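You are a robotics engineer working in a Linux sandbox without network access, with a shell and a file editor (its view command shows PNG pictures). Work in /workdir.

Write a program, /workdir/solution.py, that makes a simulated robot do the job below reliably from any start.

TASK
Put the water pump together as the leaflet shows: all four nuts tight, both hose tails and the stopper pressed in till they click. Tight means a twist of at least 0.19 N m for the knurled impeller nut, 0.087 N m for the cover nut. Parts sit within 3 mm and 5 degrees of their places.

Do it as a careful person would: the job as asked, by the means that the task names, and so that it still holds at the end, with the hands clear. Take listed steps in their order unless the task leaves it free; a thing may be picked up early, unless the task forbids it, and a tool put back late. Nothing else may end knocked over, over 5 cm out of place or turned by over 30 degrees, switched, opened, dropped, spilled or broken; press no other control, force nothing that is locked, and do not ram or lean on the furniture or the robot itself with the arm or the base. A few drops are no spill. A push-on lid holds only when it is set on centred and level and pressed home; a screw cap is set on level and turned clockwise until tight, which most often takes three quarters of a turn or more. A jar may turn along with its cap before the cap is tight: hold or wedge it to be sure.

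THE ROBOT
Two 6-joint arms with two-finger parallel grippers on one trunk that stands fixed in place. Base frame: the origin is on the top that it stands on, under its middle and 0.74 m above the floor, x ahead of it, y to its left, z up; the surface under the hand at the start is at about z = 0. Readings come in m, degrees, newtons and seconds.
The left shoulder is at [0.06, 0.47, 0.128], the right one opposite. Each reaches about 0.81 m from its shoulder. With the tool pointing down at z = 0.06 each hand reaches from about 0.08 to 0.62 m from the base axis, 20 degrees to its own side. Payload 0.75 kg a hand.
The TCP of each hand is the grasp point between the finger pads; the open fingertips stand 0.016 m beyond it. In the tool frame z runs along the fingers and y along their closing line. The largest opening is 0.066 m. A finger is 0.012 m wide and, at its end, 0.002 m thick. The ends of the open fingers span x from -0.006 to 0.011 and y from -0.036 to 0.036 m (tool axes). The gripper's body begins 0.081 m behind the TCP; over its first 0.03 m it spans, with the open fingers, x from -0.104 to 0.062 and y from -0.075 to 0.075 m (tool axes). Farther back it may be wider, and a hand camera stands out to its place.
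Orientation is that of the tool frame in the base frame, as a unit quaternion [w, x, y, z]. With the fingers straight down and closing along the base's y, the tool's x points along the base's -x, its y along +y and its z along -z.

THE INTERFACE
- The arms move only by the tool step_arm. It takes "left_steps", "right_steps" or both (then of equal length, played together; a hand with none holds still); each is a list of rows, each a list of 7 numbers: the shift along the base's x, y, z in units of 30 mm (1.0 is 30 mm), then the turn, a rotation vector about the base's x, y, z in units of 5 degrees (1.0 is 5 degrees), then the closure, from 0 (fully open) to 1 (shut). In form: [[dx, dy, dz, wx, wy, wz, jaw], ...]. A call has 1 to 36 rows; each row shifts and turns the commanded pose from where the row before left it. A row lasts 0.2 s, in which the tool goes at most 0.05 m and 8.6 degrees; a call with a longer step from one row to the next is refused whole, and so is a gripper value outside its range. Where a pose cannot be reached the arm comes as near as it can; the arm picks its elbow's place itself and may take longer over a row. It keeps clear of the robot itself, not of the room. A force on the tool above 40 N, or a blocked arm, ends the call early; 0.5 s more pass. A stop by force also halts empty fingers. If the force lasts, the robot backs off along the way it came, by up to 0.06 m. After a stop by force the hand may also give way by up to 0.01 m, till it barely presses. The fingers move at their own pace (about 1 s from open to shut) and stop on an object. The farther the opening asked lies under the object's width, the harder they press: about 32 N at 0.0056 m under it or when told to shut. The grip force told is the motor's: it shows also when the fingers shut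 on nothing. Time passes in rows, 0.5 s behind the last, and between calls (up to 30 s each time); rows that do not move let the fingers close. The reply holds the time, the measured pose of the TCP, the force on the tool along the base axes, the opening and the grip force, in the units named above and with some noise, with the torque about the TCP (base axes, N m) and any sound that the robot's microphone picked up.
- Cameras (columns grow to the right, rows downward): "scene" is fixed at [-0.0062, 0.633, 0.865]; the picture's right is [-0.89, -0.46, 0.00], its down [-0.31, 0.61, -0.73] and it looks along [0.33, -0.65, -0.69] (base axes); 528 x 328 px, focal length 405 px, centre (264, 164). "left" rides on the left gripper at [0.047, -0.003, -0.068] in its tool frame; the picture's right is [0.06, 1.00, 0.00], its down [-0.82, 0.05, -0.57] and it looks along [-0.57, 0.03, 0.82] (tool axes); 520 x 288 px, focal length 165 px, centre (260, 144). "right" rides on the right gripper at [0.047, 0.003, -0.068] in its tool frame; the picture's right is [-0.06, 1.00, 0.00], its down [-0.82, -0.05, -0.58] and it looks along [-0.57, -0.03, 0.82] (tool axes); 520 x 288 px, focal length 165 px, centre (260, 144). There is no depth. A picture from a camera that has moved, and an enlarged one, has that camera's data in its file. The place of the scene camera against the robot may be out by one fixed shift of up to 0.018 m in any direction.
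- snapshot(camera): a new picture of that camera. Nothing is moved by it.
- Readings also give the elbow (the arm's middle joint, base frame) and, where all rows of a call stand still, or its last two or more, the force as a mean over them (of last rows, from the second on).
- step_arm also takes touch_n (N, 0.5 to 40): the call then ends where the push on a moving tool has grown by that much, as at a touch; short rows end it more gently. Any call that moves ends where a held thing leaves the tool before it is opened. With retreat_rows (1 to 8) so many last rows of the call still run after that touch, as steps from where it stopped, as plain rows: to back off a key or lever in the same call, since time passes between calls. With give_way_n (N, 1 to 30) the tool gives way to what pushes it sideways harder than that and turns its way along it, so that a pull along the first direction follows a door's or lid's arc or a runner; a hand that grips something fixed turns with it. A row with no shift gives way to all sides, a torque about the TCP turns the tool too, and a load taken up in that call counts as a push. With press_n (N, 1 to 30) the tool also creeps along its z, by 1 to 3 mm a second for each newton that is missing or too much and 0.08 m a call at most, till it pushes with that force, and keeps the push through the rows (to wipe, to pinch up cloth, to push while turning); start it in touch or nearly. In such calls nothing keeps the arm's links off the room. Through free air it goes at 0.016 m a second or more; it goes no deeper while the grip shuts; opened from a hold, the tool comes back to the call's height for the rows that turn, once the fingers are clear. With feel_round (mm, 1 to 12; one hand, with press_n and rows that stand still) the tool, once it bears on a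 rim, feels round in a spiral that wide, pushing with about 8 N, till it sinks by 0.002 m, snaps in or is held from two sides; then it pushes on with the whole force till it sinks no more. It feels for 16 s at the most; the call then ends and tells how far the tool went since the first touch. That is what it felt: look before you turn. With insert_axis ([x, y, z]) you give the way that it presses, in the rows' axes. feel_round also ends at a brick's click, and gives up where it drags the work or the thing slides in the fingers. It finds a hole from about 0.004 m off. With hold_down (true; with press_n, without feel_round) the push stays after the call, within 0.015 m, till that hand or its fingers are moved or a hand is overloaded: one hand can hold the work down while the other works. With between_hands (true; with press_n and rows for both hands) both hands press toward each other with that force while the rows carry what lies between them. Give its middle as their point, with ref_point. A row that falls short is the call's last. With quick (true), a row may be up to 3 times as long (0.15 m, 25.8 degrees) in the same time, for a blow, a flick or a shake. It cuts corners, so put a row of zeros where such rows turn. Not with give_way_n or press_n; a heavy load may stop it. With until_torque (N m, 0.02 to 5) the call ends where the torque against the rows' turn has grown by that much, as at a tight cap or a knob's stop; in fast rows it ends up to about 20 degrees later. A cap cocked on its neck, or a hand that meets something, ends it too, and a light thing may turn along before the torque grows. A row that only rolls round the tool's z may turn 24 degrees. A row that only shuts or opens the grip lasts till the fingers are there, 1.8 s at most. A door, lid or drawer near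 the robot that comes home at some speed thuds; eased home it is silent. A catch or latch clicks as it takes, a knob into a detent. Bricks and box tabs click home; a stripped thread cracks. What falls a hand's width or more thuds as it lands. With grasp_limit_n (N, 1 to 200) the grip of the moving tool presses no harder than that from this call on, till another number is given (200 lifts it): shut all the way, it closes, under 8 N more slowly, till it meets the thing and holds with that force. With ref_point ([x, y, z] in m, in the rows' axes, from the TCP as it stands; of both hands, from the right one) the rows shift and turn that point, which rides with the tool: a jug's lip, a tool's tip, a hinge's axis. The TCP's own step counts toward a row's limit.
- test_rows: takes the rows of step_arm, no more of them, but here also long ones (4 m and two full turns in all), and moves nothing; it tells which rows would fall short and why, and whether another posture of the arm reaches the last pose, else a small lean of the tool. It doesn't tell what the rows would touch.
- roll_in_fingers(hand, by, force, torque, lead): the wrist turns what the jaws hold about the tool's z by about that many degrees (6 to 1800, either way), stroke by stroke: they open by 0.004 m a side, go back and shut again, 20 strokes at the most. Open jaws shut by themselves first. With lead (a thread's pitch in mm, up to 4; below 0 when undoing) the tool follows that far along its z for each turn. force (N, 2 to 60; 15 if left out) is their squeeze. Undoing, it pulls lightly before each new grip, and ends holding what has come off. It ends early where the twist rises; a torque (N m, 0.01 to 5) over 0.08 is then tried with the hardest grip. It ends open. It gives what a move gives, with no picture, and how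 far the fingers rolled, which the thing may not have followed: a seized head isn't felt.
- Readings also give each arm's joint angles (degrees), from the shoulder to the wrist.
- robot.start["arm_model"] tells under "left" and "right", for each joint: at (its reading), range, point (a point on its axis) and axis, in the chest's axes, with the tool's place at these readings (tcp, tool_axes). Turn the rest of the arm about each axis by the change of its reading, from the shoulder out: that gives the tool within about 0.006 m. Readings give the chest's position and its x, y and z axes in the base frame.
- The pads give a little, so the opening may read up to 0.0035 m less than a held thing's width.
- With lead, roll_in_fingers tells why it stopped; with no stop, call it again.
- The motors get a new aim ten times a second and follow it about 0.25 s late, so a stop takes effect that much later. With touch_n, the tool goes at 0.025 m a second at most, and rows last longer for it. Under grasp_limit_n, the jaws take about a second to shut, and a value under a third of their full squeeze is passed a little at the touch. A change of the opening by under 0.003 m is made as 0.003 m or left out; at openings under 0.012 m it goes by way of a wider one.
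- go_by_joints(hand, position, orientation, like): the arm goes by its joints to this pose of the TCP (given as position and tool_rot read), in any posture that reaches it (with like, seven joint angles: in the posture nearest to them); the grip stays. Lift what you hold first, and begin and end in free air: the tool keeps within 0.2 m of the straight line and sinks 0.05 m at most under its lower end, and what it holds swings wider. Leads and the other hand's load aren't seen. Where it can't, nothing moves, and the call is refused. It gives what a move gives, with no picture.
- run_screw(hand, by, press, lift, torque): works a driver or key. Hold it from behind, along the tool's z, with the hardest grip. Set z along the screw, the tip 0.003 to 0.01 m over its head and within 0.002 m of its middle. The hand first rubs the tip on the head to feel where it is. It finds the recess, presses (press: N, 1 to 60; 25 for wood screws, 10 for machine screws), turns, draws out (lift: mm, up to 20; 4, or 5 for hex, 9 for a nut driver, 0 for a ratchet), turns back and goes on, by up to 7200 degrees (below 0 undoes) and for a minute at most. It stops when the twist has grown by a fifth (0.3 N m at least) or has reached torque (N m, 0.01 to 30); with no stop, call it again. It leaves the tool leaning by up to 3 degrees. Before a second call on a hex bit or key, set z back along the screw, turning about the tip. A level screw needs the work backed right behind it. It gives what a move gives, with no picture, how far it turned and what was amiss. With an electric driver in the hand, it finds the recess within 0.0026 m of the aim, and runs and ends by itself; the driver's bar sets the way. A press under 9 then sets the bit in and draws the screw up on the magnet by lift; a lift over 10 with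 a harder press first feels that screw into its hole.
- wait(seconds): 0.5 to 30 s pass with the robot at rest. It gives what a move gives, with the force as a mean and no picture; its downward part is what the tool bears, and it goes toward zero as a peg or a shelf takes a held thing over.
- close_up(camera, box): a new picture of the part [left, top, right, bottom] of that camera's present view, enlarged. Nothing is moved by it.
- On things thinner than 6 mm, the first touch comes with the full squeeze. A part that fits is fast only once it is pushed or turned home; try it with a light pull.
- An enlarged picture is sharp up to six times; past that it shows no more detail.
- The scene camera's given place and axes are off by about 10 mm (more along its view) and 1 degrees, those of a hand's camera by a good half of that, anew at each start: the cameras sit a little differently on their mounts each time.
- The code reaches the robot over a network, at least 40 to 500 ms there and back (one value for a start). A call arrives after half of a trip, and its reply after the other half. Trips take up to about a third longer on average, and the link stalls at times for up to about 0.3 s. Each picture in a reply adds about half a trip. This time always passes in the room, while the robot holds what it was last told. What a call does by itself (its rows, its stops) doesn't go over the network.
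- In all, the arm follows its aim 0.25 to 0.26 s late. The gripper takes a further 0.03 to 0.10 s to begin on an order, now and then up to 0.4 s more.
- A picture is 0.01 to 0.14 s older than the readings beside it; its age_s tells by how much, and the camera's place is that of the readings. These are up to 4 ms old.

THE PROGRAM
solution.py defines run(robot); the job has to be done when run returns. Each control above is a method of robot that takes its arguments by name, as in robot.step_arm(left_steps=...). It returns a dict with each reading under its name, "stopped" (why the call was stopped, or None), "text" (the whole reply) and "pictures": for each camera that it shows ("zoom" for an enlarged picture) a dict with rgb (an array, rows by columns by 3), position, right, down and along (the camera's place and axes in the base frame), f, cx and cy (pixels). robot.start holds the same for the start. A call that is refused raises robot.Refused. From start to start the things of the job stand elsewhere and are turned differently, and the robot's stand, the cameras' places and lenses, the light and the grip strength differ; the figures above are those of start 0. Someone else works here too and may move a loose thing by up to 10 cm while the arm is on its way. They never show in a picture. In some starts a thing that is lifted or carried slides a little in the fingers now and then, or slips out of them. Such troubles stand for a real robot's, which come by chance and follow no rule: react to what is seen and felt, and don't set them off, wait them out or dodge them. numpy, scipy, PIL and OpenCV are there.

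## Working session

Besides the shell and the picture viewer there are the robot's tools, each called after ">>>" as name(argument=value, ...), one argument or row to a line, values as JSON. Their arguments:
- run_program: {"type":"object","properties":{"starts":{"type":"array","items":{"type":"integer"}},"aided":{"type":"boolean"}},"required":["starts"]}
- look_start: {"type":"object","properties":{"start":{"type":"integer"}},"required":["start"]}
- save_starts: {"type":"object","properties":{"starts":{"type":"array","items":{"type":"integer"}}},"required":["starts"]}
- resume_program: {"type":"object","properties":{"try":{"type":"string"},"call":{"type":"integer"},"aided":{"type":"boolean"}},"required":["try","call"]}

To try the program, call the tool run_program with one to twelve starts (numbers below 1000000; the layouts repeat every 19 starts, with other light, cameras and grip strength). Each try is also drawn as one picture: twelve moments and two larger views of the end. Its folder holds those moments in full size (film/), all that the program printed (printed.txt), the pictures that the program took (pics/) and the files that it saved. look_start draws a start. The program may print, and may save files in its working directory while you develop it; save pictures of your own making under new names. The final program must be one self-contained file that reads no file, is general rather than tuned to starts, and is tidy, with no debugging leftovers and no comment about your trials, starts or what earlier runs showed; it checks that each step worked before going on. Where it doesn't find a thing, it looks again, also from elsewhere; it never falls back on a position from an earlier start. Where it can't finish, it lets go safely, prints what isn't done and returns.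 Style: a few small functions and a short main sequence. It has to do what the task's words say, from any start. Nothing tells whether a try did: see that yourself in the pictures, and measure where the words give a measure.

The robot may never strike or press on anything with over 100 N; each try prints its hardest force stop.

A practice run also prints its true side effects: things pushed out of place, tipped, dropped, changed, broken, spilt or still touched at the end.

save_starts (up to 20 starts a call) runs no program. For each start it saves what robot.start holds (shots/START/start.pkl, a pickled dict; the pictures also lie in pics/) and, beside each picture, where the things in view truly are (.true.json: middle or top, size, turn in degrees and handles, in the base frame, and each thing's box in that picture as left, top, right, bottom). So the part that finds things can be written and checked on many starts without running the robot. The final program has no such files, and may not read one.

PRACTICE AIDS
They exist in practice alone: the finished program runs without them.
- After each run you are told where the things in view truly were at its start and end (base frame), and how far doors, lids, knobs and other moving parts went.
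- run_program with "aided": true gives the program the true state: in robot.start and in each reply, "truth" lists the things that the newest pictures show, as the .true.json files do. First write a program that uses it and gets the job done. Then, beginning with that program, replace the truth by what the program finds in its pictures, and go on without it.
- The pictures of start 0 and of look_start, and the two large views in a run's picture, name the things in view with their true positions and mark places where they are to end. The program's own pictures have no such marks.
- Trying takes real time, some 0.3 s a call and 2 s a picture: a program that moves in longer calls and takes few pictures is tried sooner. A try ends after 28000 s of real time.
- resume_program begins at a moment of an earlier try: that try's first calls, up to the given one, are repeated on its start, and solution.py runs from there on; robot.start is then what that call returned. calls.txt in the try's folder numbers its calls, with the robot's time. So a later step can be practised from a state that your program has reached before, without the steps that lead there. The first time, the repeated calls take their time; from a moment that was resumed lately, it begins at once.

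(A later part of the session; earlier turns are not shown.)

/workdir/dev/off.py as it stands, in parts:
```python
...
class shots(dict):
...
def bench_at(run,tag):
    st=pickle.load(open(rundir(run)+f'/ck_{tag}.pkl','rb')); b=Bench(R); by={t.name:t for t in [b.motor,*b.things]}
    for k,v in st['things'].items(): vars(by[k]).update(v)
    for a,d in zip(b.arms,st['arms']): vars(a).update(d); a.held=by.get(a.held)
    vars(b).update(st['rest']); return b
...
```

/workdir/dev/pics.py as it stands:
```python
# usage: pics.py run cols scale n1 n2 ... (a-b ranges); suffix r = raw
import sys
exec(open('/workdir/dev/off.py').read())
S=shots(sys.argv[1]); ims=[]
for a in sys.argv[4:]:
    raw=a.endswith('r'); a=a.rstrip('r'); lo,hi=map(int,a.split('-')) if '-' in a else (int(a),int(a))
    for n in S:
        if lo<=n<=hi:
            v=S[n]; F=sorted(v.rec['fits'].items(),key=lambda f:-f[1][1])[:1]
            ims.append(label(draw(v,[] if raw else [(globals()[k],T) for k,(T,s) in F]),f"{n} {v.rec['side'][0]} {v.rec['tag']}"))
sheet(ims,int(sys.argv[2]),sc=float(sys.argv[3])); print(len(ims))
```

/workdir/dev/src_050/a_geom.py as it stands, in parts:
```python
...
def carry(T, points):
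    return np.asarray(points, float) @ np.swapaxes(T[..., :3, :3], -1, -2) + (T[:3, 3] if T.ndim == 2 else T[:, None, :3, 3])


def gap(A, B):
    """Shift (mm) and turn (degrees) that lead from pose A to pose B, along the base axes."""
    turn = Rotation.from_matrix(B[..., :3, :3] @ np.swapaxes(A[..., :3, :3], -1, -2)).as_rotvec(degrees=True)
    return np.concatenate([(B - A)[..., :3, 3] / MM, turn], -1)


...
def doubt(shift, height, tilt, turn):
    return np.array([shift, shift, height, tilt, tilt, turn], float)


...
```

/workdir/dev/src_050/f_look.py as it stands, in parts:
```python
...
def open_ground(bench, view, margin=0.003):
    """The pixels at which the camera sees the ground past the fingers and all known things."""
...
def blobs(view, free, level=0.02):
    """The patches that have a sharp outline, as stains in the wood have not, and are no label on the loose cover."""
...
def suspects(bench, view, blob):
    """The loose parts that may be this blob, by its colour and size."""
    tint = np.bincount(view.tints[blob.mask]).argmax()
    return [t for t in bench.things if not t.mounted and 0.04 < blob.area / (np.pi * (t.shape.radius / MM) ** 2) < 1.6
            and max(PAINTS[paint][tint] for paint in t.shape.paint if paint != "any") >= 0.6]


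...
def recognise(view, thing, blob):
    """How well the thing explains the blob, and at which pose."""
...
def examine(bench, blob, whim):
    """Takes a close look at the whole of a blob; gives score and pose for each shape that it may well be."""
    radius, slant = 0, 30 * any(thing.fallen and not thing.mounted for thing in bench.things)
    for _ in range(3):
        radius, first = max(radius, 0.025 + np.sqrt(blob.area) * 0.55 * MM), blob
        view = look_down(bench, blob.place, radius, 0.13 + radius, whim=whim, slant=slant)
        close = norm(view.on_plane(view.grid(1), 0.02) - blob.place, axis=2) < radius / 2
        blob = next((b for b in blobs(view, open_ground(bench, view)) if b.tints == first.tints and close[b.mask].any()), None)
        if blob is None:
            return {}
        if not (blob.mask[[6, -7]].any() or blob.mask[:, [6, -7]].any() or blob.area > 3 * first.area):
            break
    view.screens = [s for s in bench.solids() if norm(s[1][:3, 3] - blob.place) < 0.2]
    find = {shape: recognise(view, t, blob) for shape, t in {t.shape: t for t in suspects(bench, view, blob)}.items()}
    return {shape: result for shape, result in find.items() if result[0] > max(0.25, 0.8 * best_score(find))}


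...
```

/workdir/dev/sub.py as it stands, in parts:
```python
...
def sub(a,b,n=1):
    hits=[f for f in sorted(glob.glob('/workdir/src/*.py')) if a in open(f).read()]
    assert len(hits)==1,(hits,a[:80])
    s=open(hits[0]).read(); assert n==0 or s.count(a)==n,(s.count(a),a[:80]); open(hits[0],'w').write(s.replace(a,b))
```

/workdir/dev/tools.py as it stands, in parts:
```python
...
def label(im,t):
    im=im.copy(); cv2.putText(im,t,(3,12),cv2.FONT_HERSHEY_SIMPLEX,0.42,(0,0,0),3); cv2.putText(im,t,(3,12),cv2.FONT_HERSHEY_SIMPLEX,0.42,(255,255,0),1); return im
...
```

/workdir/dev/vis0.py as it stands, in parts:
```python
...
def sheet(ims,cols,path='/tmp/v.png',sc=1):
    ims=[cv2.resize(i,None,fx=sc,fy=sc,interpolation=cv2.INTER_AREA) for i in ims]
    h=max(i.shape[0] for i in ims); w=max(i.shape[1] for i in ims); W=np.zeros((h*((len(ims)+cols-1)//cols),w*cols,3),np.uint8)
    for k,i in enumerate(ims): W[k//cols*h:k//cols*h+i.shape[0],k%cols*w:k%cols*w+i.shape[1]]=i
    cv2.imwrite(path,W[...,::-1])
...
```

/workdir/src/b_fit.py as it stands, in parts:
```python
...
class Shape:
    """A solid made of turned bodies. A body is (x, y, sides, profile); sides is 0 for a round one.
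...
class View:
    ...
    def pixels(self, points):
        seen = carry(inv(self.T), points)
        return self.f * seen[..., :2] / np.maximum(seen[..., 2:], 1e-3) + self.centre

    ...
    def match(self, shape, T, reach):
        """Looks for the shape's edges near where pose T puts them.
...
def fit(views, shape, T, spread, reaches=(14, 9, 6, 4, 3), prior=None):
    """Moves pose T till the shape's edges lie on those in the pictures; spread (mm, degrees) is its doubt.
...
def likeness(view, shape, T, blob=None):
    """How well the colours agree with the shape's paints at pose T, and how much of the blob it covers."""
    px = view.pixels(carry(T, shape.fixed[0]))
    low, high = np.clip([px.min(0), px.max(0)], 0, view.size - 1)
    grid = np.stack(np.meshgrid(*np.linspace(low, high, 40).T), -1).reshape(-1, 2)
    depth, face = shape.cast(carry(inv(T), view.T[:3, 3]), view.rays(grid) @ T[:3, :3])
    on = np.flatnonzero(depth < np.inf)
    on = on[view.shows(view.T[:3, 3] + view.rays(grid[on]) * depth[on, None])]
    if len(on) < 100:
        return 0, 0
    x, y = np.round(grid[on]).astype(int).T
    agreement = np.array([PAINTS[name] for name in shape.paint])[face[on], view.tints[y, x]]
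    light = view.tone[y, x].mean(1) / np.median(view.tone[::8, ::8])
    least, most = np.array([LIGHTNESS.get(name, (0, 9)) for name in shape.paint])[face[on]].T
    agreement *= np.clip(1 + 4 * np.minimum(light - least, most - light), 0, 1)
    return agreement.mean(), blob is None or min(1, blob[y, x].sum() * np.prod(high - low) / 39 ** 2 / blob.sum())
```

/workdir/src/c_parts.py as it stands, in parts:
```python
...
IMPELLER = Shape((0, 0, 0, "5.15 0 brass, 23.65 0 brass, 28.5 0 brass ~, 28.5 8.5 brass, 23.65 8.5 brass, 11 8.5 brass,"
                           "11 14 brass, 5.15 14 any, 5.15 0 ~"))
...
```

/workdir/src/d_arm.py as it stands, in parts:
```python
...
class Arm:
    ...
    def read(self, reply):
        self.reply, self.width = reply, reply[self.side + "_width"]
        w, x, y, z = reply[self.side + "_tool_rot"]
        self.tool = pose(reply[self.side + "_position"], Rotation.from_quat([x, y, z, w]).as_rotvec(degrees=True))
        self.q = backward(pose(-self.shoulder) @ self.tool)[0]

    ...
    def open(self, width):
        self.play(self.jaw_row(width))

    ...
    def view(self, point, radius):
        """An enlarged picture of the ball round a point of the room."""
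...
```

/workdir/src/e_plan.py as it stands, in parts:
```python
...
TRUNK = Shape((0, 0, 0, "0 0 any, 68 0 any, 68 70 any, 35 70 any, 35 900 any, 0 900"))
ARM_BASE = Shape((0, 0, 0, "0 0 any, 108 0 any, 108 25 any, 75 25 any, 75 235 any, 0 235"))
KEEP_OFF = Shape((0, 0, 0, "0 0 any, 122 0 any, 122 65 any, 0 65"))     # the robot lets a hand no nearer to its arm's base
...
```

```bash
cd /workdir && cp -r src dev/src_053 && for d in runs/053_*; do echo "== $d"; grep -E "CHECK|!!|STOP" $d/trace.txt | sed -E 's/ +/ /g' | cut -c1-150; echo "sounds: $(grep TEXT $d/trace.txt | grep -oE 'heard: [^/]*' | sort | uniq -c | tr '\n' ';' | sed -E 's/ +/ /g' | cut -c1-300)"; done
```

```text
== runs/053_start232
 895 CHECK cover nut 1 -10/0 8/0 14/0 21/0
 905 CHECK cover nut 1 -8/-1 -1/-1 11/-1 19/-1 26/-1
 933 CHECK cover nut 2 -13/0 10/0 18/0 16/1 21/1
 939 CHECK cover nut 2 -7/1 6/1 20/1
1178 !! locate Failed('the strainer is not where it should be')
sounds:  3 heard: snap ;
== runs/053_start233
 723 STOP step_arm stopped in row 7 (right hand): the held thing left the tool; the commanded pose is now the measured one
 723 !! play Failed('the right hand lost its hold or fell short')
1029 CHECK cover nut 1 7/0 28/1
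1033 CHECK cover nut 1 5/1 25/2
1067 CHECK cover nut 2 2/0 15/0 9/1 9/1 18/1 7/1 9/1
1081 CHECK cover nut 2 -2/1 16/2 13/2 11/2 9/2 11/2 9/2
1279 !! locate Failed('the strainer is not where it should be')
sounds:  3 heard: snap ;
== runs/053_start236
 852 !! locate Failed('the cover nut 3 is not where it should be')
 998 CHECK cover nut 1 -6/0 21/1
1002 CHECK cover nut 1 -0/1 22/1
1031 CHECK cover nut 2 -8/0 -1/0 15/0 17/1 21/1
1039 CHECK cover nut 2 -10/1 -4/1 13/1 21/2
1086 !! arrive Failed('the right hand does not get to its place')
sounds:  3 heard: snap ;
== runs/053_start238
 934 CHECK cover nut 1 -2/0 22/0
 938 CHECK cover nut 1 -5/0 20/0
 970 CHECK cover nut 2 -5/0 -0/0 -5/0 -4/-1 -2/-1 16/-1 25/0
 984 CHECK cover nut 2 3/0 1/0 -3/0 -6/-1 0/-1 14/-1 24/0
sounds:  3 heard: snap ;
== runs/053_start239
 350 !! locate Failed('the impeller nut is not where it should be')
 965 CHECK cover nut 1 7/0 28/0
 969 CHECK cover nut 1 10/0 31/1
1002 CHECK cover nut 2 -3/0 13/0 8/0 1/0 -2/0 -2/0 -1/0
1016 CHECK cover nut 2 -3/0 13/0 7/0 2/0 -0/0 4/0 -0/0
sounds:  3 heard: snap ;
== runs/053_start244
1032 CHECK cover nut 1 2/0 5/0 0/0 13/0 26/0
1040 CHECK cover nut 1 -9/0 6/0 3/-1 20/-1
1068 CHECK cover nut 2 -5/0 1/0 -14/0 -2/0 16/0 21/1
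1080 CHECK cover nut 2 -7/1 -2/1 -10/1 -0/0 12/1 23/1
sounds:  3 heard: snap ;
== runs/053_start245
 305 STOP step_arm stopped in row 3 (right hand): the force on the tool passed its limit at 40 N (the readings are from after the stop); the commanded
 305 !! play HeldUp('the right arm was held up')
 937 STOP step_arm stopped in row 2 (right hand): the held thing left the tool; the commanded pose is now the measured one
 937 !! play Failed('the right hand lost its hold or fell short')
 975 CHECK cover nut 2 -9/0 -14/-1 -12/-1 -8/-1 13/-1 24/0
 987 CHECK cover nut 2 -8/0 -2/0 -14/0 -6/0 13/0 28/0
1055 !! locate Failed('the black hose tail is not where it should be')
sounds:  3 heard: snap ;
== runs/053_start246
1031 CHECK cover nut 1 -9/0 3/0 14/0 25/1
1039 CHECK cover nut 1 -10/1 -0/1 11/1 22/1
1062 CHECK cover nut 2 -4/0 13/0 26/1
1068 CHECK cover nut 2 -6/1 18/1 24/1
sounds:  3 heard: snap ;
== runs/053_start247
 365 !! locate Failed('the impeller nut is not where it should be')
 936 CHECK cover nut 1 2/0 5/0 3/0 -4/0 -1/0 -0/-1 27/-1
 950 CHECK cover nut 1 -10/-1 6/-1 2/-1 -2/-1 -7/-1 7/-1 23/-1
 986 CHECK cover nut 2 5/0 7/1 7/1 0/1 0/1 -1/1 -2/0
1000 CHECK cover nut 2 -9/0 12/0 10/0 3/0 3/0 -1/0 -1/0
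sounds:  3 heard: snap ;
== runs/053_start251
 321 STOP step_arm stopped in row 3 (left hand): the force on the tool passed its limit at 42 N (the readings are from after the stop); the commanded 
 321 !! play HeldUp('the left arm was held up')
 380 !! fetch Failed('no hand can take the impeller nut')
 394 !! fetch Failed('no hand can take the impeller nut')
1202 CHECK cover nut 1 3/0 13/-1 17/-1 25/0
1208 CHECK cover nut 1 -4/0 13/-1 21/-1
1241 CHECK cover nut 2 1/0 1/0 -2/0 1/-1 3/-1 23/-1
1255 CHECK cover nut 2 -3/0 0/0 -5/-1 -3/-1 8/-1 19/-1 24/0
1430 !! check_hold Failed('the orange hose tail is not in the fingers')
sounds:  3 heard: snap ;
== runs/053_start258
 927 CHECK cover nut 1 -2/0 17/0 25/1
 933 CHECK cover nut 1 -1/1 13/1 25/1
 964 CHECK cover nut 2 -10/0 -3/0 -6/-1 -7/-1 1/-1 17/-1 28/0
 978 CHECK cover nut 2 -4/0 -5/0 -4/0 -11/0 -7/0 15/0 22/0
sounds:  3 heard: snap ;
== runs/053_start268
 319 !! play Failed('the left hand lost its hold or fell short')
 979 !! see_on_seat Failed('the cover nut 1 is not on the pump')
1052 !! locate Failed('the cover nut 2 is not where it should be')
1330 !! see_on_seat Failed('the cover nut 1 is not on the pump')
1342 CHECK cover nut 1 -10/0 -6/-1 19/-1 20/-1
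1348 CHECK cover nut 1 -12/-1 3/-1 19/-1
1379 CHECK cover nut 2 -7/0 10/0 1/0 3/0 -2/0 -2/0 7/-1
1393 CHECK cover nut 2 -2/-1 7/0 5/0 2/0 -0/-1 -2/-1 11/-1
1567 STOP step_arm stopped in row 6 (left hand): the held thing left the tool; the commanded pose is now the measured one
1567 !! play Failed('the left hand lost its hold or fell short')
sounds:  3 heard: snap ;
```

```bash
cd /workdir && W=140 dev/tr 251 365 440 | head -50; echo; W=140 dev/tr 268 305 335 | head -20; echo; W=140 dev/tr 268 972 985; echo; W=140 dev/tr 236 1060 1110 | head -30; python3 dev/pics.py 268 3 0.8 978-979 982-984 1330
```

```text
 368 arrive l 0.3 1.8 [0 0 -1] x4
 371 touch_down l 4.96 3.5 202.4/-1 198.6/0 198.0/-0
 372 sight l impeller 24 0.57 [0 0 -0.1 -0.1 0] true[-6 -3 1] tilt 1/0
 372 probe l impeller [-0.5 0.8 0] True [-1.5 -0.1 -3.8 0.3 0.3] F[-2.8 3.6 -0.4]
 374 release l
 377 secure impeller
 377 inspect impeller
 379 sight l motor 24 0.93 [0 0.2 0.1 0 0] 
 380 see_on_seat l impeller 0.66 [0.1 -0.5 -1.1 -0.3 0.1] true[-6 -3 1] tilt 0/0
 380 CK 3 t 868.9 real 821
 380 #### impeller nut
 380 plan impeller nut 0 NO WAY
 380 rake impeller nut
 380 !! fetch Failed('no hand can take the impeller nut')
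 380 come_clear l
 382 come_clear r
 384 sweep [161.6 -512.3 11.8]
 389 examine [167.7 -430.3] 100 2 0
 391 recognise impeller nut [170.9 -432.3] 64 2 0.64 [170.8 -434.6 36.7] true[127 750 -19] tilt 0/89
 391 recognise cover nut 3 [170.9 -432.3] 64 2 0.36 [160.2 -429.5 5.6] true[178 244 11] tilt 90/90
 391 recognise strainer [170.9 -432.3] 64 2 0.52 [151.3 -430.3 12] true[96 548 16] tilt 0/89
 391 examine [169.3 -505.2] 68 2 0
 394 plan impeller nut 0.333 NO WAY
 394 rake impeller nut
 394 !! fetch Failed('no hand can take the impeller nut')
 394 come_clear l
 396 come_clear r
 398 sweep [170.8 -434.6 36.7]
 400 examine [168.3 -428.6] 96 2 0
 409 examine [-55.6 -353.4] 1744 2 0
 426 examine [-52.5 -238.1] 836 2 0

 305 examine [745.7 -296] 199 5 0
 317 examine [-120.9 47.6] 423 2 0
 319 TEXT left hand out of reach, approached as far as the arm can: row 8 (row 8: the arm would meet the robot's body; short by 0.012 m and 
 319 !! play Failed('the left hand lost its hold or fell short')

 972 sight r motor 16 0.87 [-0.2 -0.6 0 0 0] 
 973 see_on_seat r cover nut 1 0.82 [0 1.1 6.2 0.3 -0.1] true[4 1 2] tilt 180/0
 973 screw cover nut 1
 973 stroke_plan cover nut 1 right lean 10 stroke 48
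 976 sight r cover 24 0.80 [0.8 -0.5 0.7 -0.1 0] true[4 2 0] tilt 0/0
 977 sight r motor 16 0.85 [0.6 -1.5 0 0 0] 
 978 arrive r [-0.4 0 1.8] x1
 979 !! see_on_seat Failed('the cover nut 1 is not on the pump')
 983 arrive r [0.3 -0.5 1] x3

1061 sight r stopper 24 0.90 [0.8 -0.8 0.4 0.1 -0.2] true[-6 7 0] tilt 90/89
1061 set_down r
1064 arrive r [1.6 -0.6 0.5] x1
1066 touch_down r 4.48 32.1/2 32.0/11
1066 release r
1069 plan stopper 0 right lean 44/45 tip [-1.4 0 21.6] open 26
1069 pick stopper
1073 sight r stopper 24 0.90 [0.2 0.6 0.3 1.5 -0.6] true[-3 4 0] tilt 90/90
1074 arrive r [1.1 0.9 1.6] x1
1075 sight r stopper 24 0.82 [0.1 0.3 0 0.1 0] true[-3 4 0] tilt 90/90
1086 !! arrive Failed('the right hand does not get to its place')
1086 come_clear l
1088 come_clear r
1092 sweep [322.5 -283.2 19.1]
1095 examine [324.1 -285.3] 394 5 0
1097 recognise stopper [326.2 -288.8] 196 5 0.52 [325.3 -283.1 19.6] true[-3 5 -1] tilt 90/90
1097 examine [455.6 -261.9] 71 2 0
1100 plan stopper 0.333 right lean 5/0 tip [-4 0 23] open 26 RELAY [154.1 -300.1 19]
1100 pick stopper
1104 sight r stopper 24 0.94 [-0.3 -0.3 -0.1 0 0] true[-3 5 -1] tilt 90/90
1105 arrive r [0.1 -0.4 0.8] x1
1106 sight r stopper 24 0.92 [0 0.2 -0.1 0 0] true[-3 5 0] tilt 90/90
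1107 arrive r [0.2 0.7 0.8] x1
1108 shut r 200 12.4
1110 sight r stopper 24 0.87 [0.1 0 -0.3 0 0] true[-4 6 0] tilt 90/90
1110 set_down r
2
```

View /tmp/v.png

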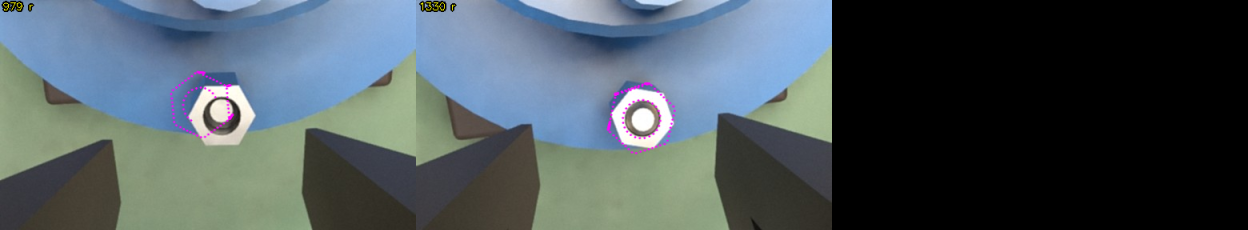

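```bash
cd /workdir && W=150 dev/tr 251 0 260 | grep -E "impeller nut|note_clutter|sweep" | head -30; echo; W=140 dev/tr 251 427 640 | grep -E "impeller nut|note_clutter|sweep" | head -20; echo; W=150 dev/tr 268 60 560 | grep -E "cover nut|note_clutter|sweep" | head -40
```

```text
 68 sweep 
 72 recognise impeller nut [209.8 -337.9] 892 2 0.37 [214.2 -333.4 13.2] true[84 648 5] tilt 0/89
 76 recognise impeller nut [172.1 -432.2] 84 2 0.50 [160.9 -424.4 11.7] true[137 739 6] tilt 0/94
 78 recognise impeller nut [169 -508.8] 52 2 0.58 [161.6 -512.3 11.8] true[136 827 6] tilt 0/97
 109 recognise impeller nut [344.2 -181.8] 123 2 0.43 [343.2 -177.4 23.9] true[-45 492 -6] tilt 0/90
 111 recognise impeller nut [418 -196.2] 123 2 0.43 [416.2 -191.9 24.6] true[-118 507 -7] tilt 0/90
 117 recognise impeller nut [482.3 -5.7] 125 2 0.43 [485.6 -3.8 23] true[-188 319 -5] tilt 0/92
 135 recognise impeller nut [193.7 93.8] 594 2 0.53 [192.5 93.7 10.4] true[105 221 8] tilt 0/13
 167 recognise impeller nut [480.2 136.9] 500 2 0.47 [481.4 136.7 12.2] true[-183 178 6] tilt 0/0
 206 recognise impeller nut [301.6 318.7] 597 2 0.53 [302.2 318.1 21.8] true[-4 -3 -4] tilt 0/6
 230 note_clutter balls 92 board [73.4 0 0] [203.6 349.9 12] scores [0.81, 0.74, 0.75, 0.58, 0.88, 0.82, 0.71, 0.65, 0.61, 0.69, 0.62, 0.75, 0.67]

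 441 seek_on_pump impeller nut 2
 444 recognise impeller nut [382.7 4] 145 2 0.32 [377 9.1 161.4] true[-79 306 -143] tilt 0/85
 444 sweep 
 509 recognise impeller nut [344 -180.9] 121 2 0.38 [340.6 -174.5 24.4] true[-43 489 -6] tilt 0/91
 543 recognise impeller nut [252 125.8] 591 2 0.45 [251.8 122.4 30.8] true[46 193 -13] tilt 0/0
 586 recognise impeller nut [301.5 319.1] 483 2 0.77 [302.8 317.8 19] true[-5 -3 -1] tilt 0/0
 601 note_clutter balls 82 board [93.5 -0.1 0] [223.6 350 12] scores [0.81, 0.74, 0.75, 0.77, 0.86, 0.78, 0.58, 0.74, 0.55, 0.92, 0.61, 0.84
 601 plan impeller nut 0.667 left lean 15/15 tip [0.5 0 4.1] open 38
 601 pick impeller nut
 605 sight l impeller nut 24 0.72 [-0.1 1.5 0.1 -0.4 -0.3] true[-5 -4 -1] tilt 0/0
 607 sight l impeller nut 24 0.73 [-0.1 -0.1 -0.7 -0.1 0.2] true[-5 -4 0] tilt 0/0
 613 sight l impeller nut 24 0.91 [-0.5 -0.4 -0.7 0.1 0.4] true[-4 -4 0] tilt 1/0
 613 put_on l impeller nut
 613 line_up l impeller nut
 617 sight l impeller nut 24 0.88 [0 0 0 0 -0.2] true[-6 -4 -1] tilt 1/0
 629 sight l impeller nut 24 0.90 [-0.2 0.3 0.2 -1 -0.5] true[-5 -4 -1] tilt 0/0
 629 probe l impeller nut [-0.1 0.1 0] True [-0.6 0.8 -2.5 -0.2 -0.2] F[-4.3 8.2 0.1]
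 632 secure impeller nut
 632 inspect impeller nut
 636 see_on_seat l impeller nut 0.79 [-0.9 0.9 8.2 -0.4 -0.2] true[-5 -4 -1] tilt 0/0

 67 sweep 
 76 recognise cover nut 3 [181.5 -386.2] 118 2 0.63 [182.1 -385.7 4.4] true[5 2 1] tilt 90/91
 94 recognise cover nut 3 [314.8 -274] 136 2 0.61 [314.2 -274.1 14.9] true[6 2 2] tilt 90/95
 136 recognise cover nut 3 [210.5 -76.6] 138 2 0.73 [210.6 -76.6 16.7] true[3 1 0] tilt 90/90
 157 recognise cover nut 3 [174.3 -0.6] 497 2 0.43 [181.7 -1.2 7.2] true[32 -75 10] tilt 90/83
 367 note_clutter balls 134 board [142.4 -0.5 0] [272.9 350.6 12] scores [0.93, 0.67, 0.0, 0.54, 0.83, 0.79, 0.73, 0.63, 0.61, 0.56, 0.53, 0.56, 0.62]
 473 sweep [326.3 -152 154]
```

```bash
cd /workdir && W=150 dev/tr 268 60 640 | grep -E "recognise impeller \[|examine \[2[5-9].* 1[3-7][0-9]|note_clutter|sweep|####" | head -20; python3 dev/pics.py 251 3 0.9 76 78 206 391 586 135; cp /tmp/v.png /tmp/v1.png
```

```text
 67 sweep 
 194 examine [266.2 146.3] 886 5 0
 196 examine [266.2 146.3] 886 5 2
 198 recognise impeller [288.9 157.2] 1042 5 0.35 [280.3 149 17.8] true[1 2 1] tilt 0/0
 198 examine [282.9 151.5] 65 5 0
 219 examine [297.3 143.1] 633 2 0
 339 examine [277 175.6] 292 5 0
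 367 note_clutter balls 134 board [142.4 -0.5 0] [272.9 350.6 12] scores [0.93, 0.67, 0.0, 0.54, 0.83, 0.79, 0.73, 0.63, 0.61, 0.56, 0.53, 0.56, 0.62]
 367 #### ceramic ring
 411 #### shaft seal
 473 #### impeller
 473 sweep [326.3 -152 154]
 520 examine [281.9 124.1] 156 5 0
 580 sweep 
6
```

View /tmp/v1.png

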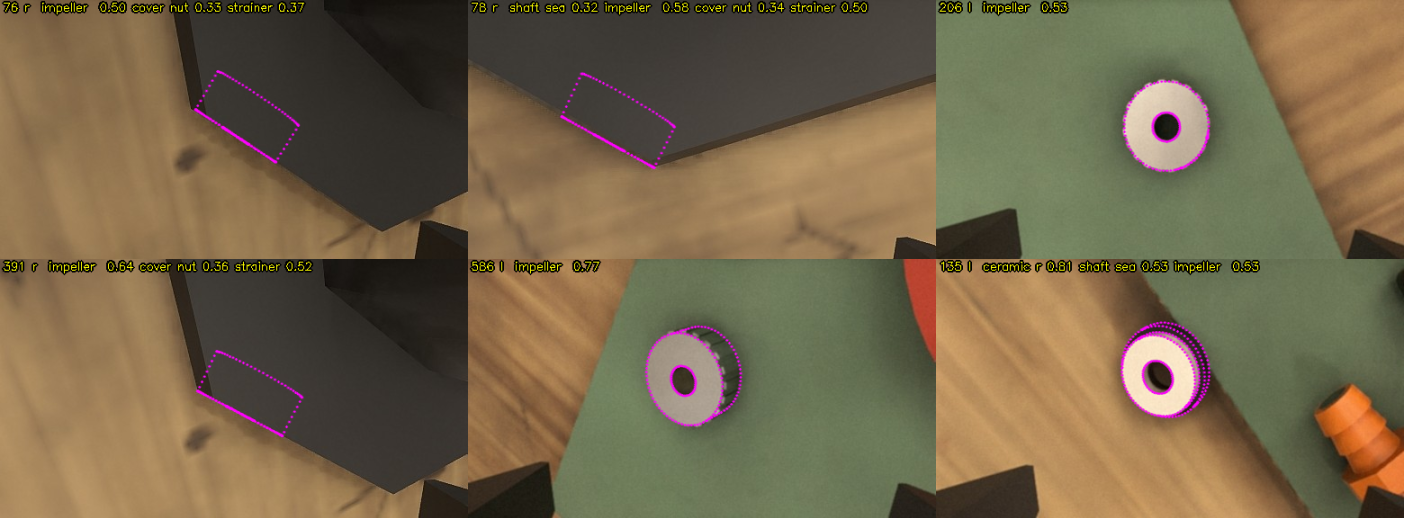

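```bash
cd /workdir && W=150 dev/tr 268 580 800 | grep -E "recognise impeller \[|examine \[2[5-9].* 1[3-7][0-9]|note_clutter|sweep|####" | head; python3 dev/pics.py 268 3 0.9 194-198 221 341 522
```

```text
 580 sweep 
 679 examine [267.3 150.4] 1369 5 1
 681 recognise impeller [279.3 149.7] 2087 5 0.60 [280.1 149.7 17.2] true[1 1 2] tilt 0/1
 702 note_clutter balls 98 board [142.5 -0.3 0] [272.8 350.4 12] scores [0.93, 0.67, 0.6, 0.61, 0.9, 0.71, 0.6, 0.75, 0.57, 0.83, 0.55, 0.77, 0.61]
 733 #### impeller nut
6
```

View /tmp/v.png

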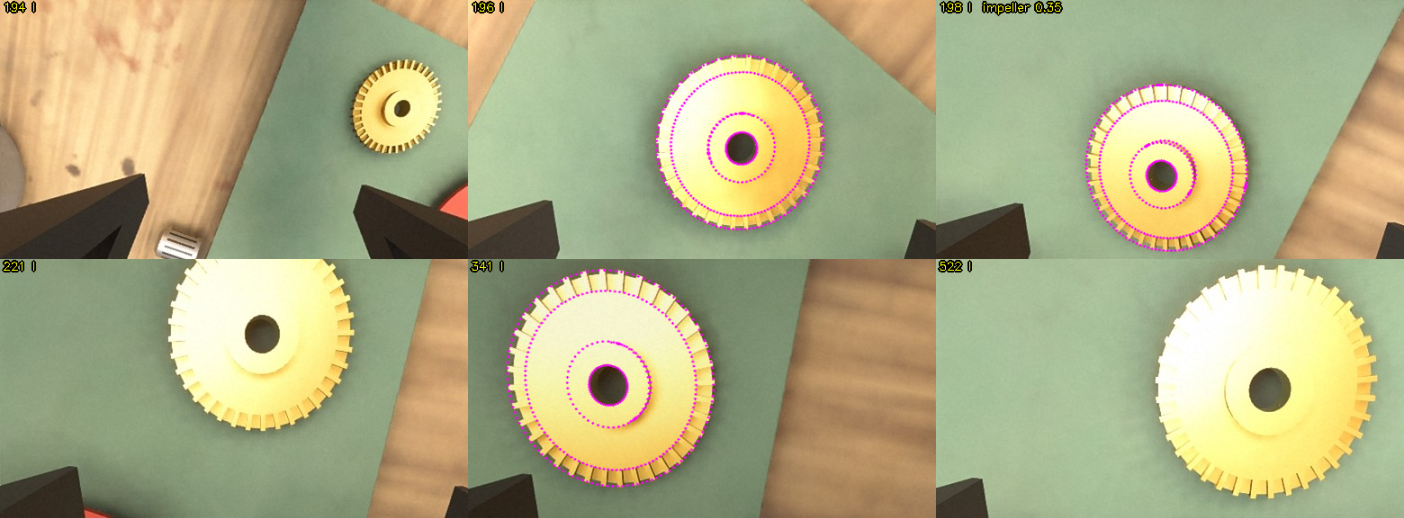

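```bash
cd /workdir && cat > /tmp/t1.py <<'E'
exec(open('/workdir/dev/off.py').read())
b=bench_at('053_start268','0'); S=shots('053_start268'); th=b.things[2]; b.balls=np.zeros((0,4))
for n in (196,198,341,681):
    v=S[n]; v.screens=[]
    for bl in blobs(v,open_ground(b,v)):
        if th in suspects(b,v,bl):
            s,T=recognise(v,th,bl); print(n,round(bl.area),round(s,2),carry(T,th.shape.middle)*1e3,likeness(v,th.shape,T,bl.mask),fit([v],th.shape,T,doubt(1,1,1,1),reaches=(4,3))[1], (v.rgb[...,1]>240).mean())
E
OMP_NUM_THREADS=1 python3 /tmp/t1.py | sed 's/np.float64//g'
cat > /tmp/e.py <<'E'
exec(open('/workdir/dev/sub.py').read())
sub("0 0 any, 108 0 any, 108 25 any, 75 25 any","0 0 any, 120 0 any, 120 25 any, 75 25 any")
sub("""    light = view.tone[y, x].mean(1)""","""    agreement[view.rgb[y, x, 1] > 245] = 0.9     # glare has no colour
    light = view.tone[y, x].mean(1)""")
sub("radius, slant = 0, 30 * any(thing.fallen and not thing.mounted for thing in bench.things)","radius, slant = 0, 30 * (whim > 1 or any(thing.fallen and not thing.mounted for thing in bench.things))")
E
python3 /tmp/e.py; OMP_NUM_THREADS=1 python3 /tmp/t1.py | sed 's/np.float64//g'; grep -n "ARM_BASE =" dev/src_050/e_plan.py; grep -h note_clutter runs/05[23]_*/trace.txt | sed -E 's/.*scores//' | python3 -c "
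import sys,numpy as np
A=np.array([eval(l) for l in sys.stdin]); np.set_printoptions(precision=2,linewidth=150); print(np.sort(A,0)[[0,1,2,3,len(A)//2]])"
```

```text
196 1223 0.23 [280.29 149.44  16.1 ] ((0.5761658031088084), 1) 0.4127494348972334 0.09639423076923077
198 1038 0.35 [280.33 149.    17.71] ((0.5296610169491526), 1) 0.6487067670379837 0.07781116452991453
341 608 0.21 [280.26 148.95  18.11] ((0.3988715277777778), 1) 0.5294570057486244 0.13184428418803418
681 2081 0.59 [280.12 149.68  17.06] ((0.8893220338983051), (0.9931007306109779)) 0.6692957500087888 0.02251602564102564
196 1223 0.37 [279.85 149.42  17.98] ((0.9048192771084338), (0.9907161848708703)) 0.40578633631285493 0.09639423076923077
198 1038 0.54 [280.33 149.    17.71] ((0.8309322033898306), 1) 0.6487067670379837 0.07781116452991453
341 608 0.29 [280.26 148.95  18.11] ((0.5478298611111111), 1) 0.5294570057486244 0.13184428418803418
681 2081 0.61 [280.04 149.64  17.35] ((0.9329957805907172), (0.9924550876232767)) 0.6483439593064126 0.02251602564102564
5:ARM_BASE = Shape((0, 0, 0, "0 0 any, 108 0 any, 108 25 any, 75 25 any, 75 85 any, 98 85 any, 98 235 any, 0 235"))
[[0.72 0.51 0.   0.52 0.67 0.71 0.58 0.53 0.51 0.56 0.53 0.5  0.  ]
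 [0.75 0.62 0.5  0.54 0.71 0.73 0.6  0.53 0.54 0.64 0.54 0.56 0.54]
 [0.76 0.67 0.5  0.57 0.71 0.73 0.62 0.55 0.55 0.65 0.55 0.57 0.55]
 [0.77 0.67 0.5  0.57 0.74 0.74 0.63 0.56 0.55 0.68 0.57 0.64 0.59]
 [0.87 0.82 0.63 0.66 0.86 0.81 0.71 0.65 0.61 0.81 0.61 0.82 0.68]]
```

```bash
cd /workdir && grep note_clutter runs/05[23]_*/trace.txt | grep "0.0\]" | cut -c1-60; python3 - <<'E'
import glob,re
from collections import defaultdict
P=defaultdict(list)
for f in sorted(glob.glob('/workdir/runs/05[23]_*/trace.txt')):
    for l in open(f):
        m=re.match(r'\s*(\d+)\s+sight [lr] (.*?)( \d)? (24|72) ([\d.]+) ',l)
        if m: P[m[2]].append((float(m[5]),f.split('start')[1][:3]+':'+m[1]+('w' if m[4]=='72' else '')))
for k,v in P.items():
    v.sort(); print(k,len(v),' '.join(f'{a}@{b}' for a,b in v if 0.25<a<0.52)[:420])
E
```

```text
runs/052_start217/trace.txt: 387 note_clutter  balls 163 boa
ceramic ring 122 
motor 384 
shaft seal 124 
impeller 126 0.37@220:340 0.4@218:297 0.42@220:337 0.44@239:333 0.45@220:341w 0.45@220:350 0.45@233:321 0.46@214:332 0.46@220:338w 0.46@239:334w 0.47@218:304 0.47@220:346 0.47@220:363 0.48@223:362 0.48@233:300 0.48@239:323 0.49@216:299 0.49@218:298w 0.5@214:314 0.5@223:352 0.51@214:320 0.51@214:324 0.51@216:305 0.51@216:309 0.51@216:328
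impeller nut 131 0.4@246:351
gasket 120 
cover 866 0.29@230:1225w 0.31@230:1337w 0.35@230:1345 0.36@214:627 0.4@212:617 0.41@230:1341w 0.45@230:1318w 0.47@233:543 0.49@230:1259w
cover nut 464 0.3@268:1052w 0.37@217:787 0.38@213:958
stopper 155 
black hose tail 144 0.4@214:1287 0.49@246:1126
orange hose tail 154 0.37@212:1248
strainer 155 0.41@215:1347
```

```bash
cd /workdir && python3 - <<'E'
import glob,re
from collections import defaultdict
P=defaultdict(list)
for f in sorted(glob.glob('/workdir/runs/05[23]_*/trace.txt')):
    for l in open(f):
        m=re.match(r'\s*(\d+)\s+see_on_seat [lr] (.*?)( \d)? (0\.\d+) ',l)
        if m: P[m[2]].append((float(m[4]),f.split('start')[1][:3]+':'+m[1]))
for k,v in P.items():
    v.sort(); print(k,len(v),' '.join(f'{a}@{b}' for a,b in v[:6]))
E
cat > /tmp/t2.py <<'E'
exec(open('/workdir/dev/off.py').read())
ims=[]
for run,n in (('220',340),('218',297),('220',337),('239',333),('220',350),('233',321),('214',332),('220',363)):
    v=shots(run)[n]; T,s=v.rec['fits']['IMPELLER']; 
    place,px,across,w=v.match(IMPELLER,T,3); p0=v.pixels(carry(T,place)); hit=w*np.exp(-(((px-p0)*across).sum(1)/1.2)**2)
    im=v.rgb.copy()
    for p,h in zip(p0,hit): cv2.circle(im,tuple(int(round(x)) for x in p),1,(0,0,255) if h>.5 else (255,0,0),-1)
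    ims.append(label(im,f'{run} {n} {s:.2f}'))
sheet(ims,4,sc=.7)
E
OMP_NUM_THREADS=1 python3 /tmp/t2.py; W=150 dev/tr 217 60 2400 | grep -E "recognise strainer|note_clutter|sweep|#### str" | head -20
```

```text
ceramic ring 24 0.8@217:425 0.81@238:248 0.82@216:237 0.82@249:231 0.83@213:249 0.83@214:249
shaft seal 72 0.61@246:300 0.62@246:275 0.62@247:306 0.63@233:267 0.64@232:290 0.64@251:299
impeller 24 0.57@215:336 0.6@246:338 0.62@238:355 0.62@245:341 0.63@230:343 0.63@232:325
impeller nut 72 0.64@232:361 0.66@214:380 0.66@216:373 0.66@239:405 0.66@258:374 0.67@224:392
gasket 24 0.84@213:546 0.84@215:560 0.84@218:516 0.84@232:470 0.85@258:493 0.86@217:721
cover 24 0.68@215:624 0.7@246:574 0.7@251:792 0.7@258:540 0.72@232:514 0.74@268:916
cover nut 286 0.63@268:1324 0.64@238:734 0.65@258:797 0.66@232:880 0.67@247:963 0.68@212:977
stopper 72 0.81@232:1021 0.82@223:1170 0.82@258:1056 0.83@251:1332 0.84@245:1049 0.85@223:1154
black hose tail 72 0.58@245:1116 0.59@245:1099 0.59@251:1401 0.6@232:1089 0.61@251:1396 0.61@251:1416
orange hose tail 72 0.68@239:1190 0.73@215:1321 0.74@268:1544 0.75@215:1315 0.75@249:1240 0.76@215:1333
strainer 24 0.77@223:1362 0.79@218:1291 0.79@224:1379 0.8@238:1228 0.81@212:1341 0.81@249:1310
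 67 sweep 
 71 recognise strainer [213.1 -337.3] 123 2 0.36 [204.1 -338.1 10.4] true[-81 366 2] tilt 90/95
 121 recognise strainer [132.2 25.3] 613 2 0.34 [136.3 17.3 15.1] true[-13 11 -3] tilt 90/73
 222 recognise strainer [249.7 349.2] 574 2 0.36 [249.8 343.3 17.7] true[-127 -315 -6] tilt 90/52
 387 note_clutter balls 163 board [145.7 0.7 0] [275.3 350.1 12] scores [0.83, 0.93, 0.61, 0.6, 0.77, 0.81, 0.68, 0.65, 0.59, 0.73, 0.54, 0.85, 0.0]
1783 #### strainer
1783 sweep [288 -4.4 154.3]
1795 recognise strainer [132.2 25.8] 608 2 0.64 [130.8 26 12.4] true[-8 2 0] tilt 90/90
```

View /tmp/v.png

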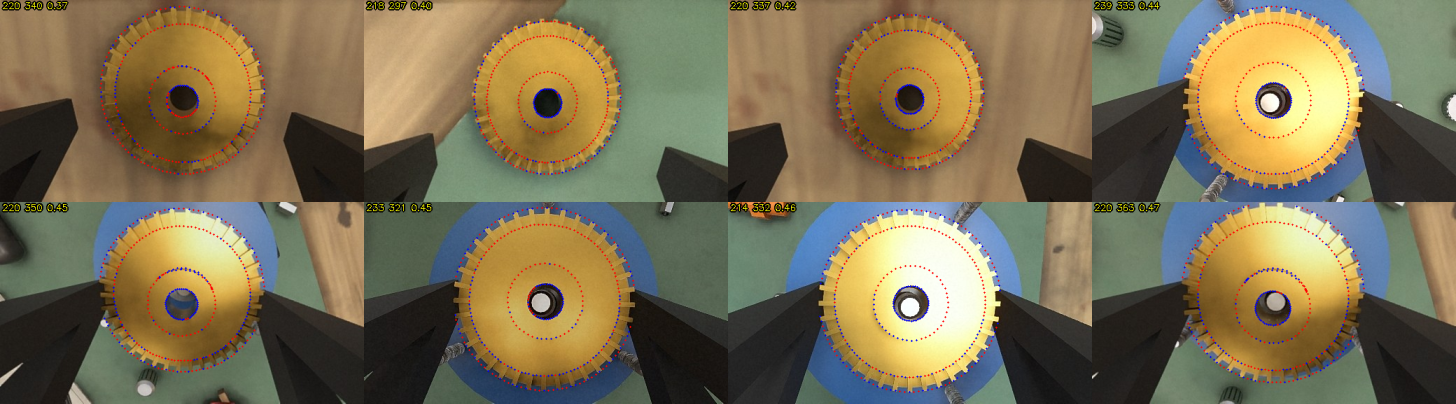

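```bash
cd /workdir && cat > /tmp/t3.py <<'E'
exec(open('/workdir/dev/off.py').read())
I2 = Shape((0, 0, 0, "5.15 0 brass, 23.65 0 brass, 28.5 0 brass ~, 28.5 8.5 brass, 23.65 8.5 brass, 11 8.5 brass ~,"
                           "11 14 brass, 5.15 14 any, 5.15 0 ~"))
R_=[]
for d in sorted(glob.glob('/workdir/runs/05[23]_*')):
    S=shots(d.split('/')[-1])
    for n in S:
        rec=S.get(n)
        if list(rec['fits'])==['IMPELLER'] and rec['fits']['IMPELLER'][1]>.3:
            v=S[n]; T,s=rec['fits']['IMPELLER']
            a=fit([v],IMPELLER,T,doubt(3,2,5,3),reaches=(6,4,3)); b=fit([v],I2,T,doubt(3,2,5,3),reaches=(6,4,3))
            g=gap(a[0],b[0]); R_.append((a[1],b[1],norm(g[:3]),norm(g[3:5])))
R_=np.array(R_); print(np.percentile(R_,[0,2,10,50,90,100],axis=0))
E
OMP_NUM_THREADS=1 python3 /tmp/t3.py
```

```text
[[0.37 0.37 0.   0.  ]
 [0.43 0.43 0.   0.  ]
 [0.48 0.48 0.   0.  ]
 [0.63 0.62 0.01 0.01]
 [0.71 0.7  0.04 0.04]
 [0.75 0.74 0.08 0.13]]
```

```bash
cd /workdir && sed -i 's/23.65 8.5 brass, 11 8.5 brass ~,/23.65 8.5 brass ~, 11 8.5 brass,/' /tmp/t3.py && OMP_NUM_THREADS=1 python3 /tmp/t3.py; W=150 dev/tr 251 305 335 | head -20;  W=150 dev/tr 245 295 320 | head -14
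```

```text
[[0.37 0.37 0.02 0.02]
 [0.43 0.45 0.04 0.03]
 [0.48 0.51 0.07 0.06]
 [0.63 0.59 0.27 0.17]
 [0.71 0.67 0.52 0.43]
 [0.75 0.72 1.18 1.98]]
 306 arrive l [0 0.1 -1.5] x2
 321 STOP step_arm stopped in row 3 (left hand): the force on the tool passed its limit at 42 N (the readings are from after the stop); the commanded 
 321 !! play HeldUp('the left arm was held up')
 322 = True 202.4/9 200.4/11 197.4/16 196.6/14 177.9/13 177.8/23 177.7/27 177.7/26 177.7/30 177.8/17 177.7/27 177.8/20 178.0/2 234.7/-8
 322 inspect shaft seal
 326 sight l motor 24 0.88 [0 -0.4 -0.1 0 0] 
 327 see_on_seat l shaft seal 0.65 [0.8 -0.8 -0.3 -0.6 -1.1] true[-7 -3 1] tilt 0/1
 327 CK 2 t 742.2 real 685
 327 #### impeller
 327 plan impeller 0 left lean 8/30 tip [2 0 2] open 69
 327 pick impeller
 331 sight l impeller 24 0.63 [-0.8 0.2 -0.3 -0.1 0.4] true[-4 -3 1] tilt 22/21
 332 arrive l [-0.6 -1.3 -0.2] x1
 333 sight l impeller 24 0.61 [-0.1 -0.5 0.2 -0.1 0.1] true[-3 -3 1] tilt 22/21
 335 arrive l [-0.2 -0.1 -0.5] x2
 305 STOP step_arm stopped in row 3 (right hand): the force on the tool passed its limit at 40 N (the readings are from after the stop); the commanded
 305 !! play HeldUp('the right arm was held up')
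 306 = True 207.3/5 205.1/4 202.9/9 202.5/11 198.2/14 198.5/14 192.1/22 191.8/16 183.9/23 182.4/16 179.2/32 179.4/18 179.6/4 232.3/-9
 306 inspect shaft seal
 310 sight r motor 24 0.76 [0 0.4 -0.1 0 0] 
 311 see_on_seat r shaft seal 0.70 [0 1.1 -0.6 0.4 0.3] true[7 0 1] tilt 0/0
 311 CK 2 t 671.8 real 635
 311 #### impeller
 311 plan impeller 0 left lean 15/15 tip [1 0 3.1] open 69
 311 pick impeller
 316 sight l impeller 24 0.67 [-0.4 -0.4 0.8 -0.4 0.1] true[9 0 2] tilt 0/0
 317 arrive l [0.6 -0.7 1.6] x1
 318 sight l impeller 24 0.65 [0.2 0 0.2 0 -0.1] true[8 0 2] tilt 0/0
 320 arrive l [0.5 -0.1 1] x2
```

```bash
cd /workdir && ls runs | head -8; ls runs/001*/pics runs/002*/pics 2>/dev/null | grep -v json | head -40; ls pics | head
```

```text
002_start1
003_start0
004_start0
005_start0
006_start0
007_start0
008_start0
008_start9
runs/002_start1/pics:
000_scene.png
```

```bash
cd /workdir && cat > /tmp/t4.py <<'E'
exec(open('/workdir/dev/off.py').read())
best=[]
for run in ('232','233','238','247'):
    S=shots(run); b=bench_at('053_start'+run,'0'); T=b.leaflet[0]; h=b.leaflet[2][1]-.01
    C=carry(T,[[0,h,.3],[0,-h,.3],[0,-h,0],[0,h,0]])
    for n in S:
        rec=S.get(n); seen=carry(inv(rec['T']),C)
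        if seen[:,2].min()<.05: continue
        px=rec['f']*seen[:,:2]/seen[:,2:]+[rec['cx'],rec['cy']]
        m=np.zeros((288,520),np.uint8); cv2.fillConvexPoly(m,px.astype(np.int32),1); a=cv2.contourArea(px.astype(np.float32))
        best.append((m.sum()*(m.sum()/a)**2,run,n,px))
best.sort(key=lambda x:-x[0]); ims=[]
for s,run,n,px in best[:12:3]:
    v=shots(run)[n]; H=cv2.getPerspectiveTransform(px.astype(np.float32),np.float32([[20,20],[680,20],[680,490],[20,490]]))
    ims.append(cv2.warpPerspective(v.rgb,H,(700,510),flags=cv2.INTER_CUBIC))
sheet(ims,2,sc=1)
E
OMP_NUM_THREADS=1 python3 /tmp/t4.py; ls /tmp/*leaf* dev/ov/*leaf* 2>/dev/null
```

```text
(no output)
```

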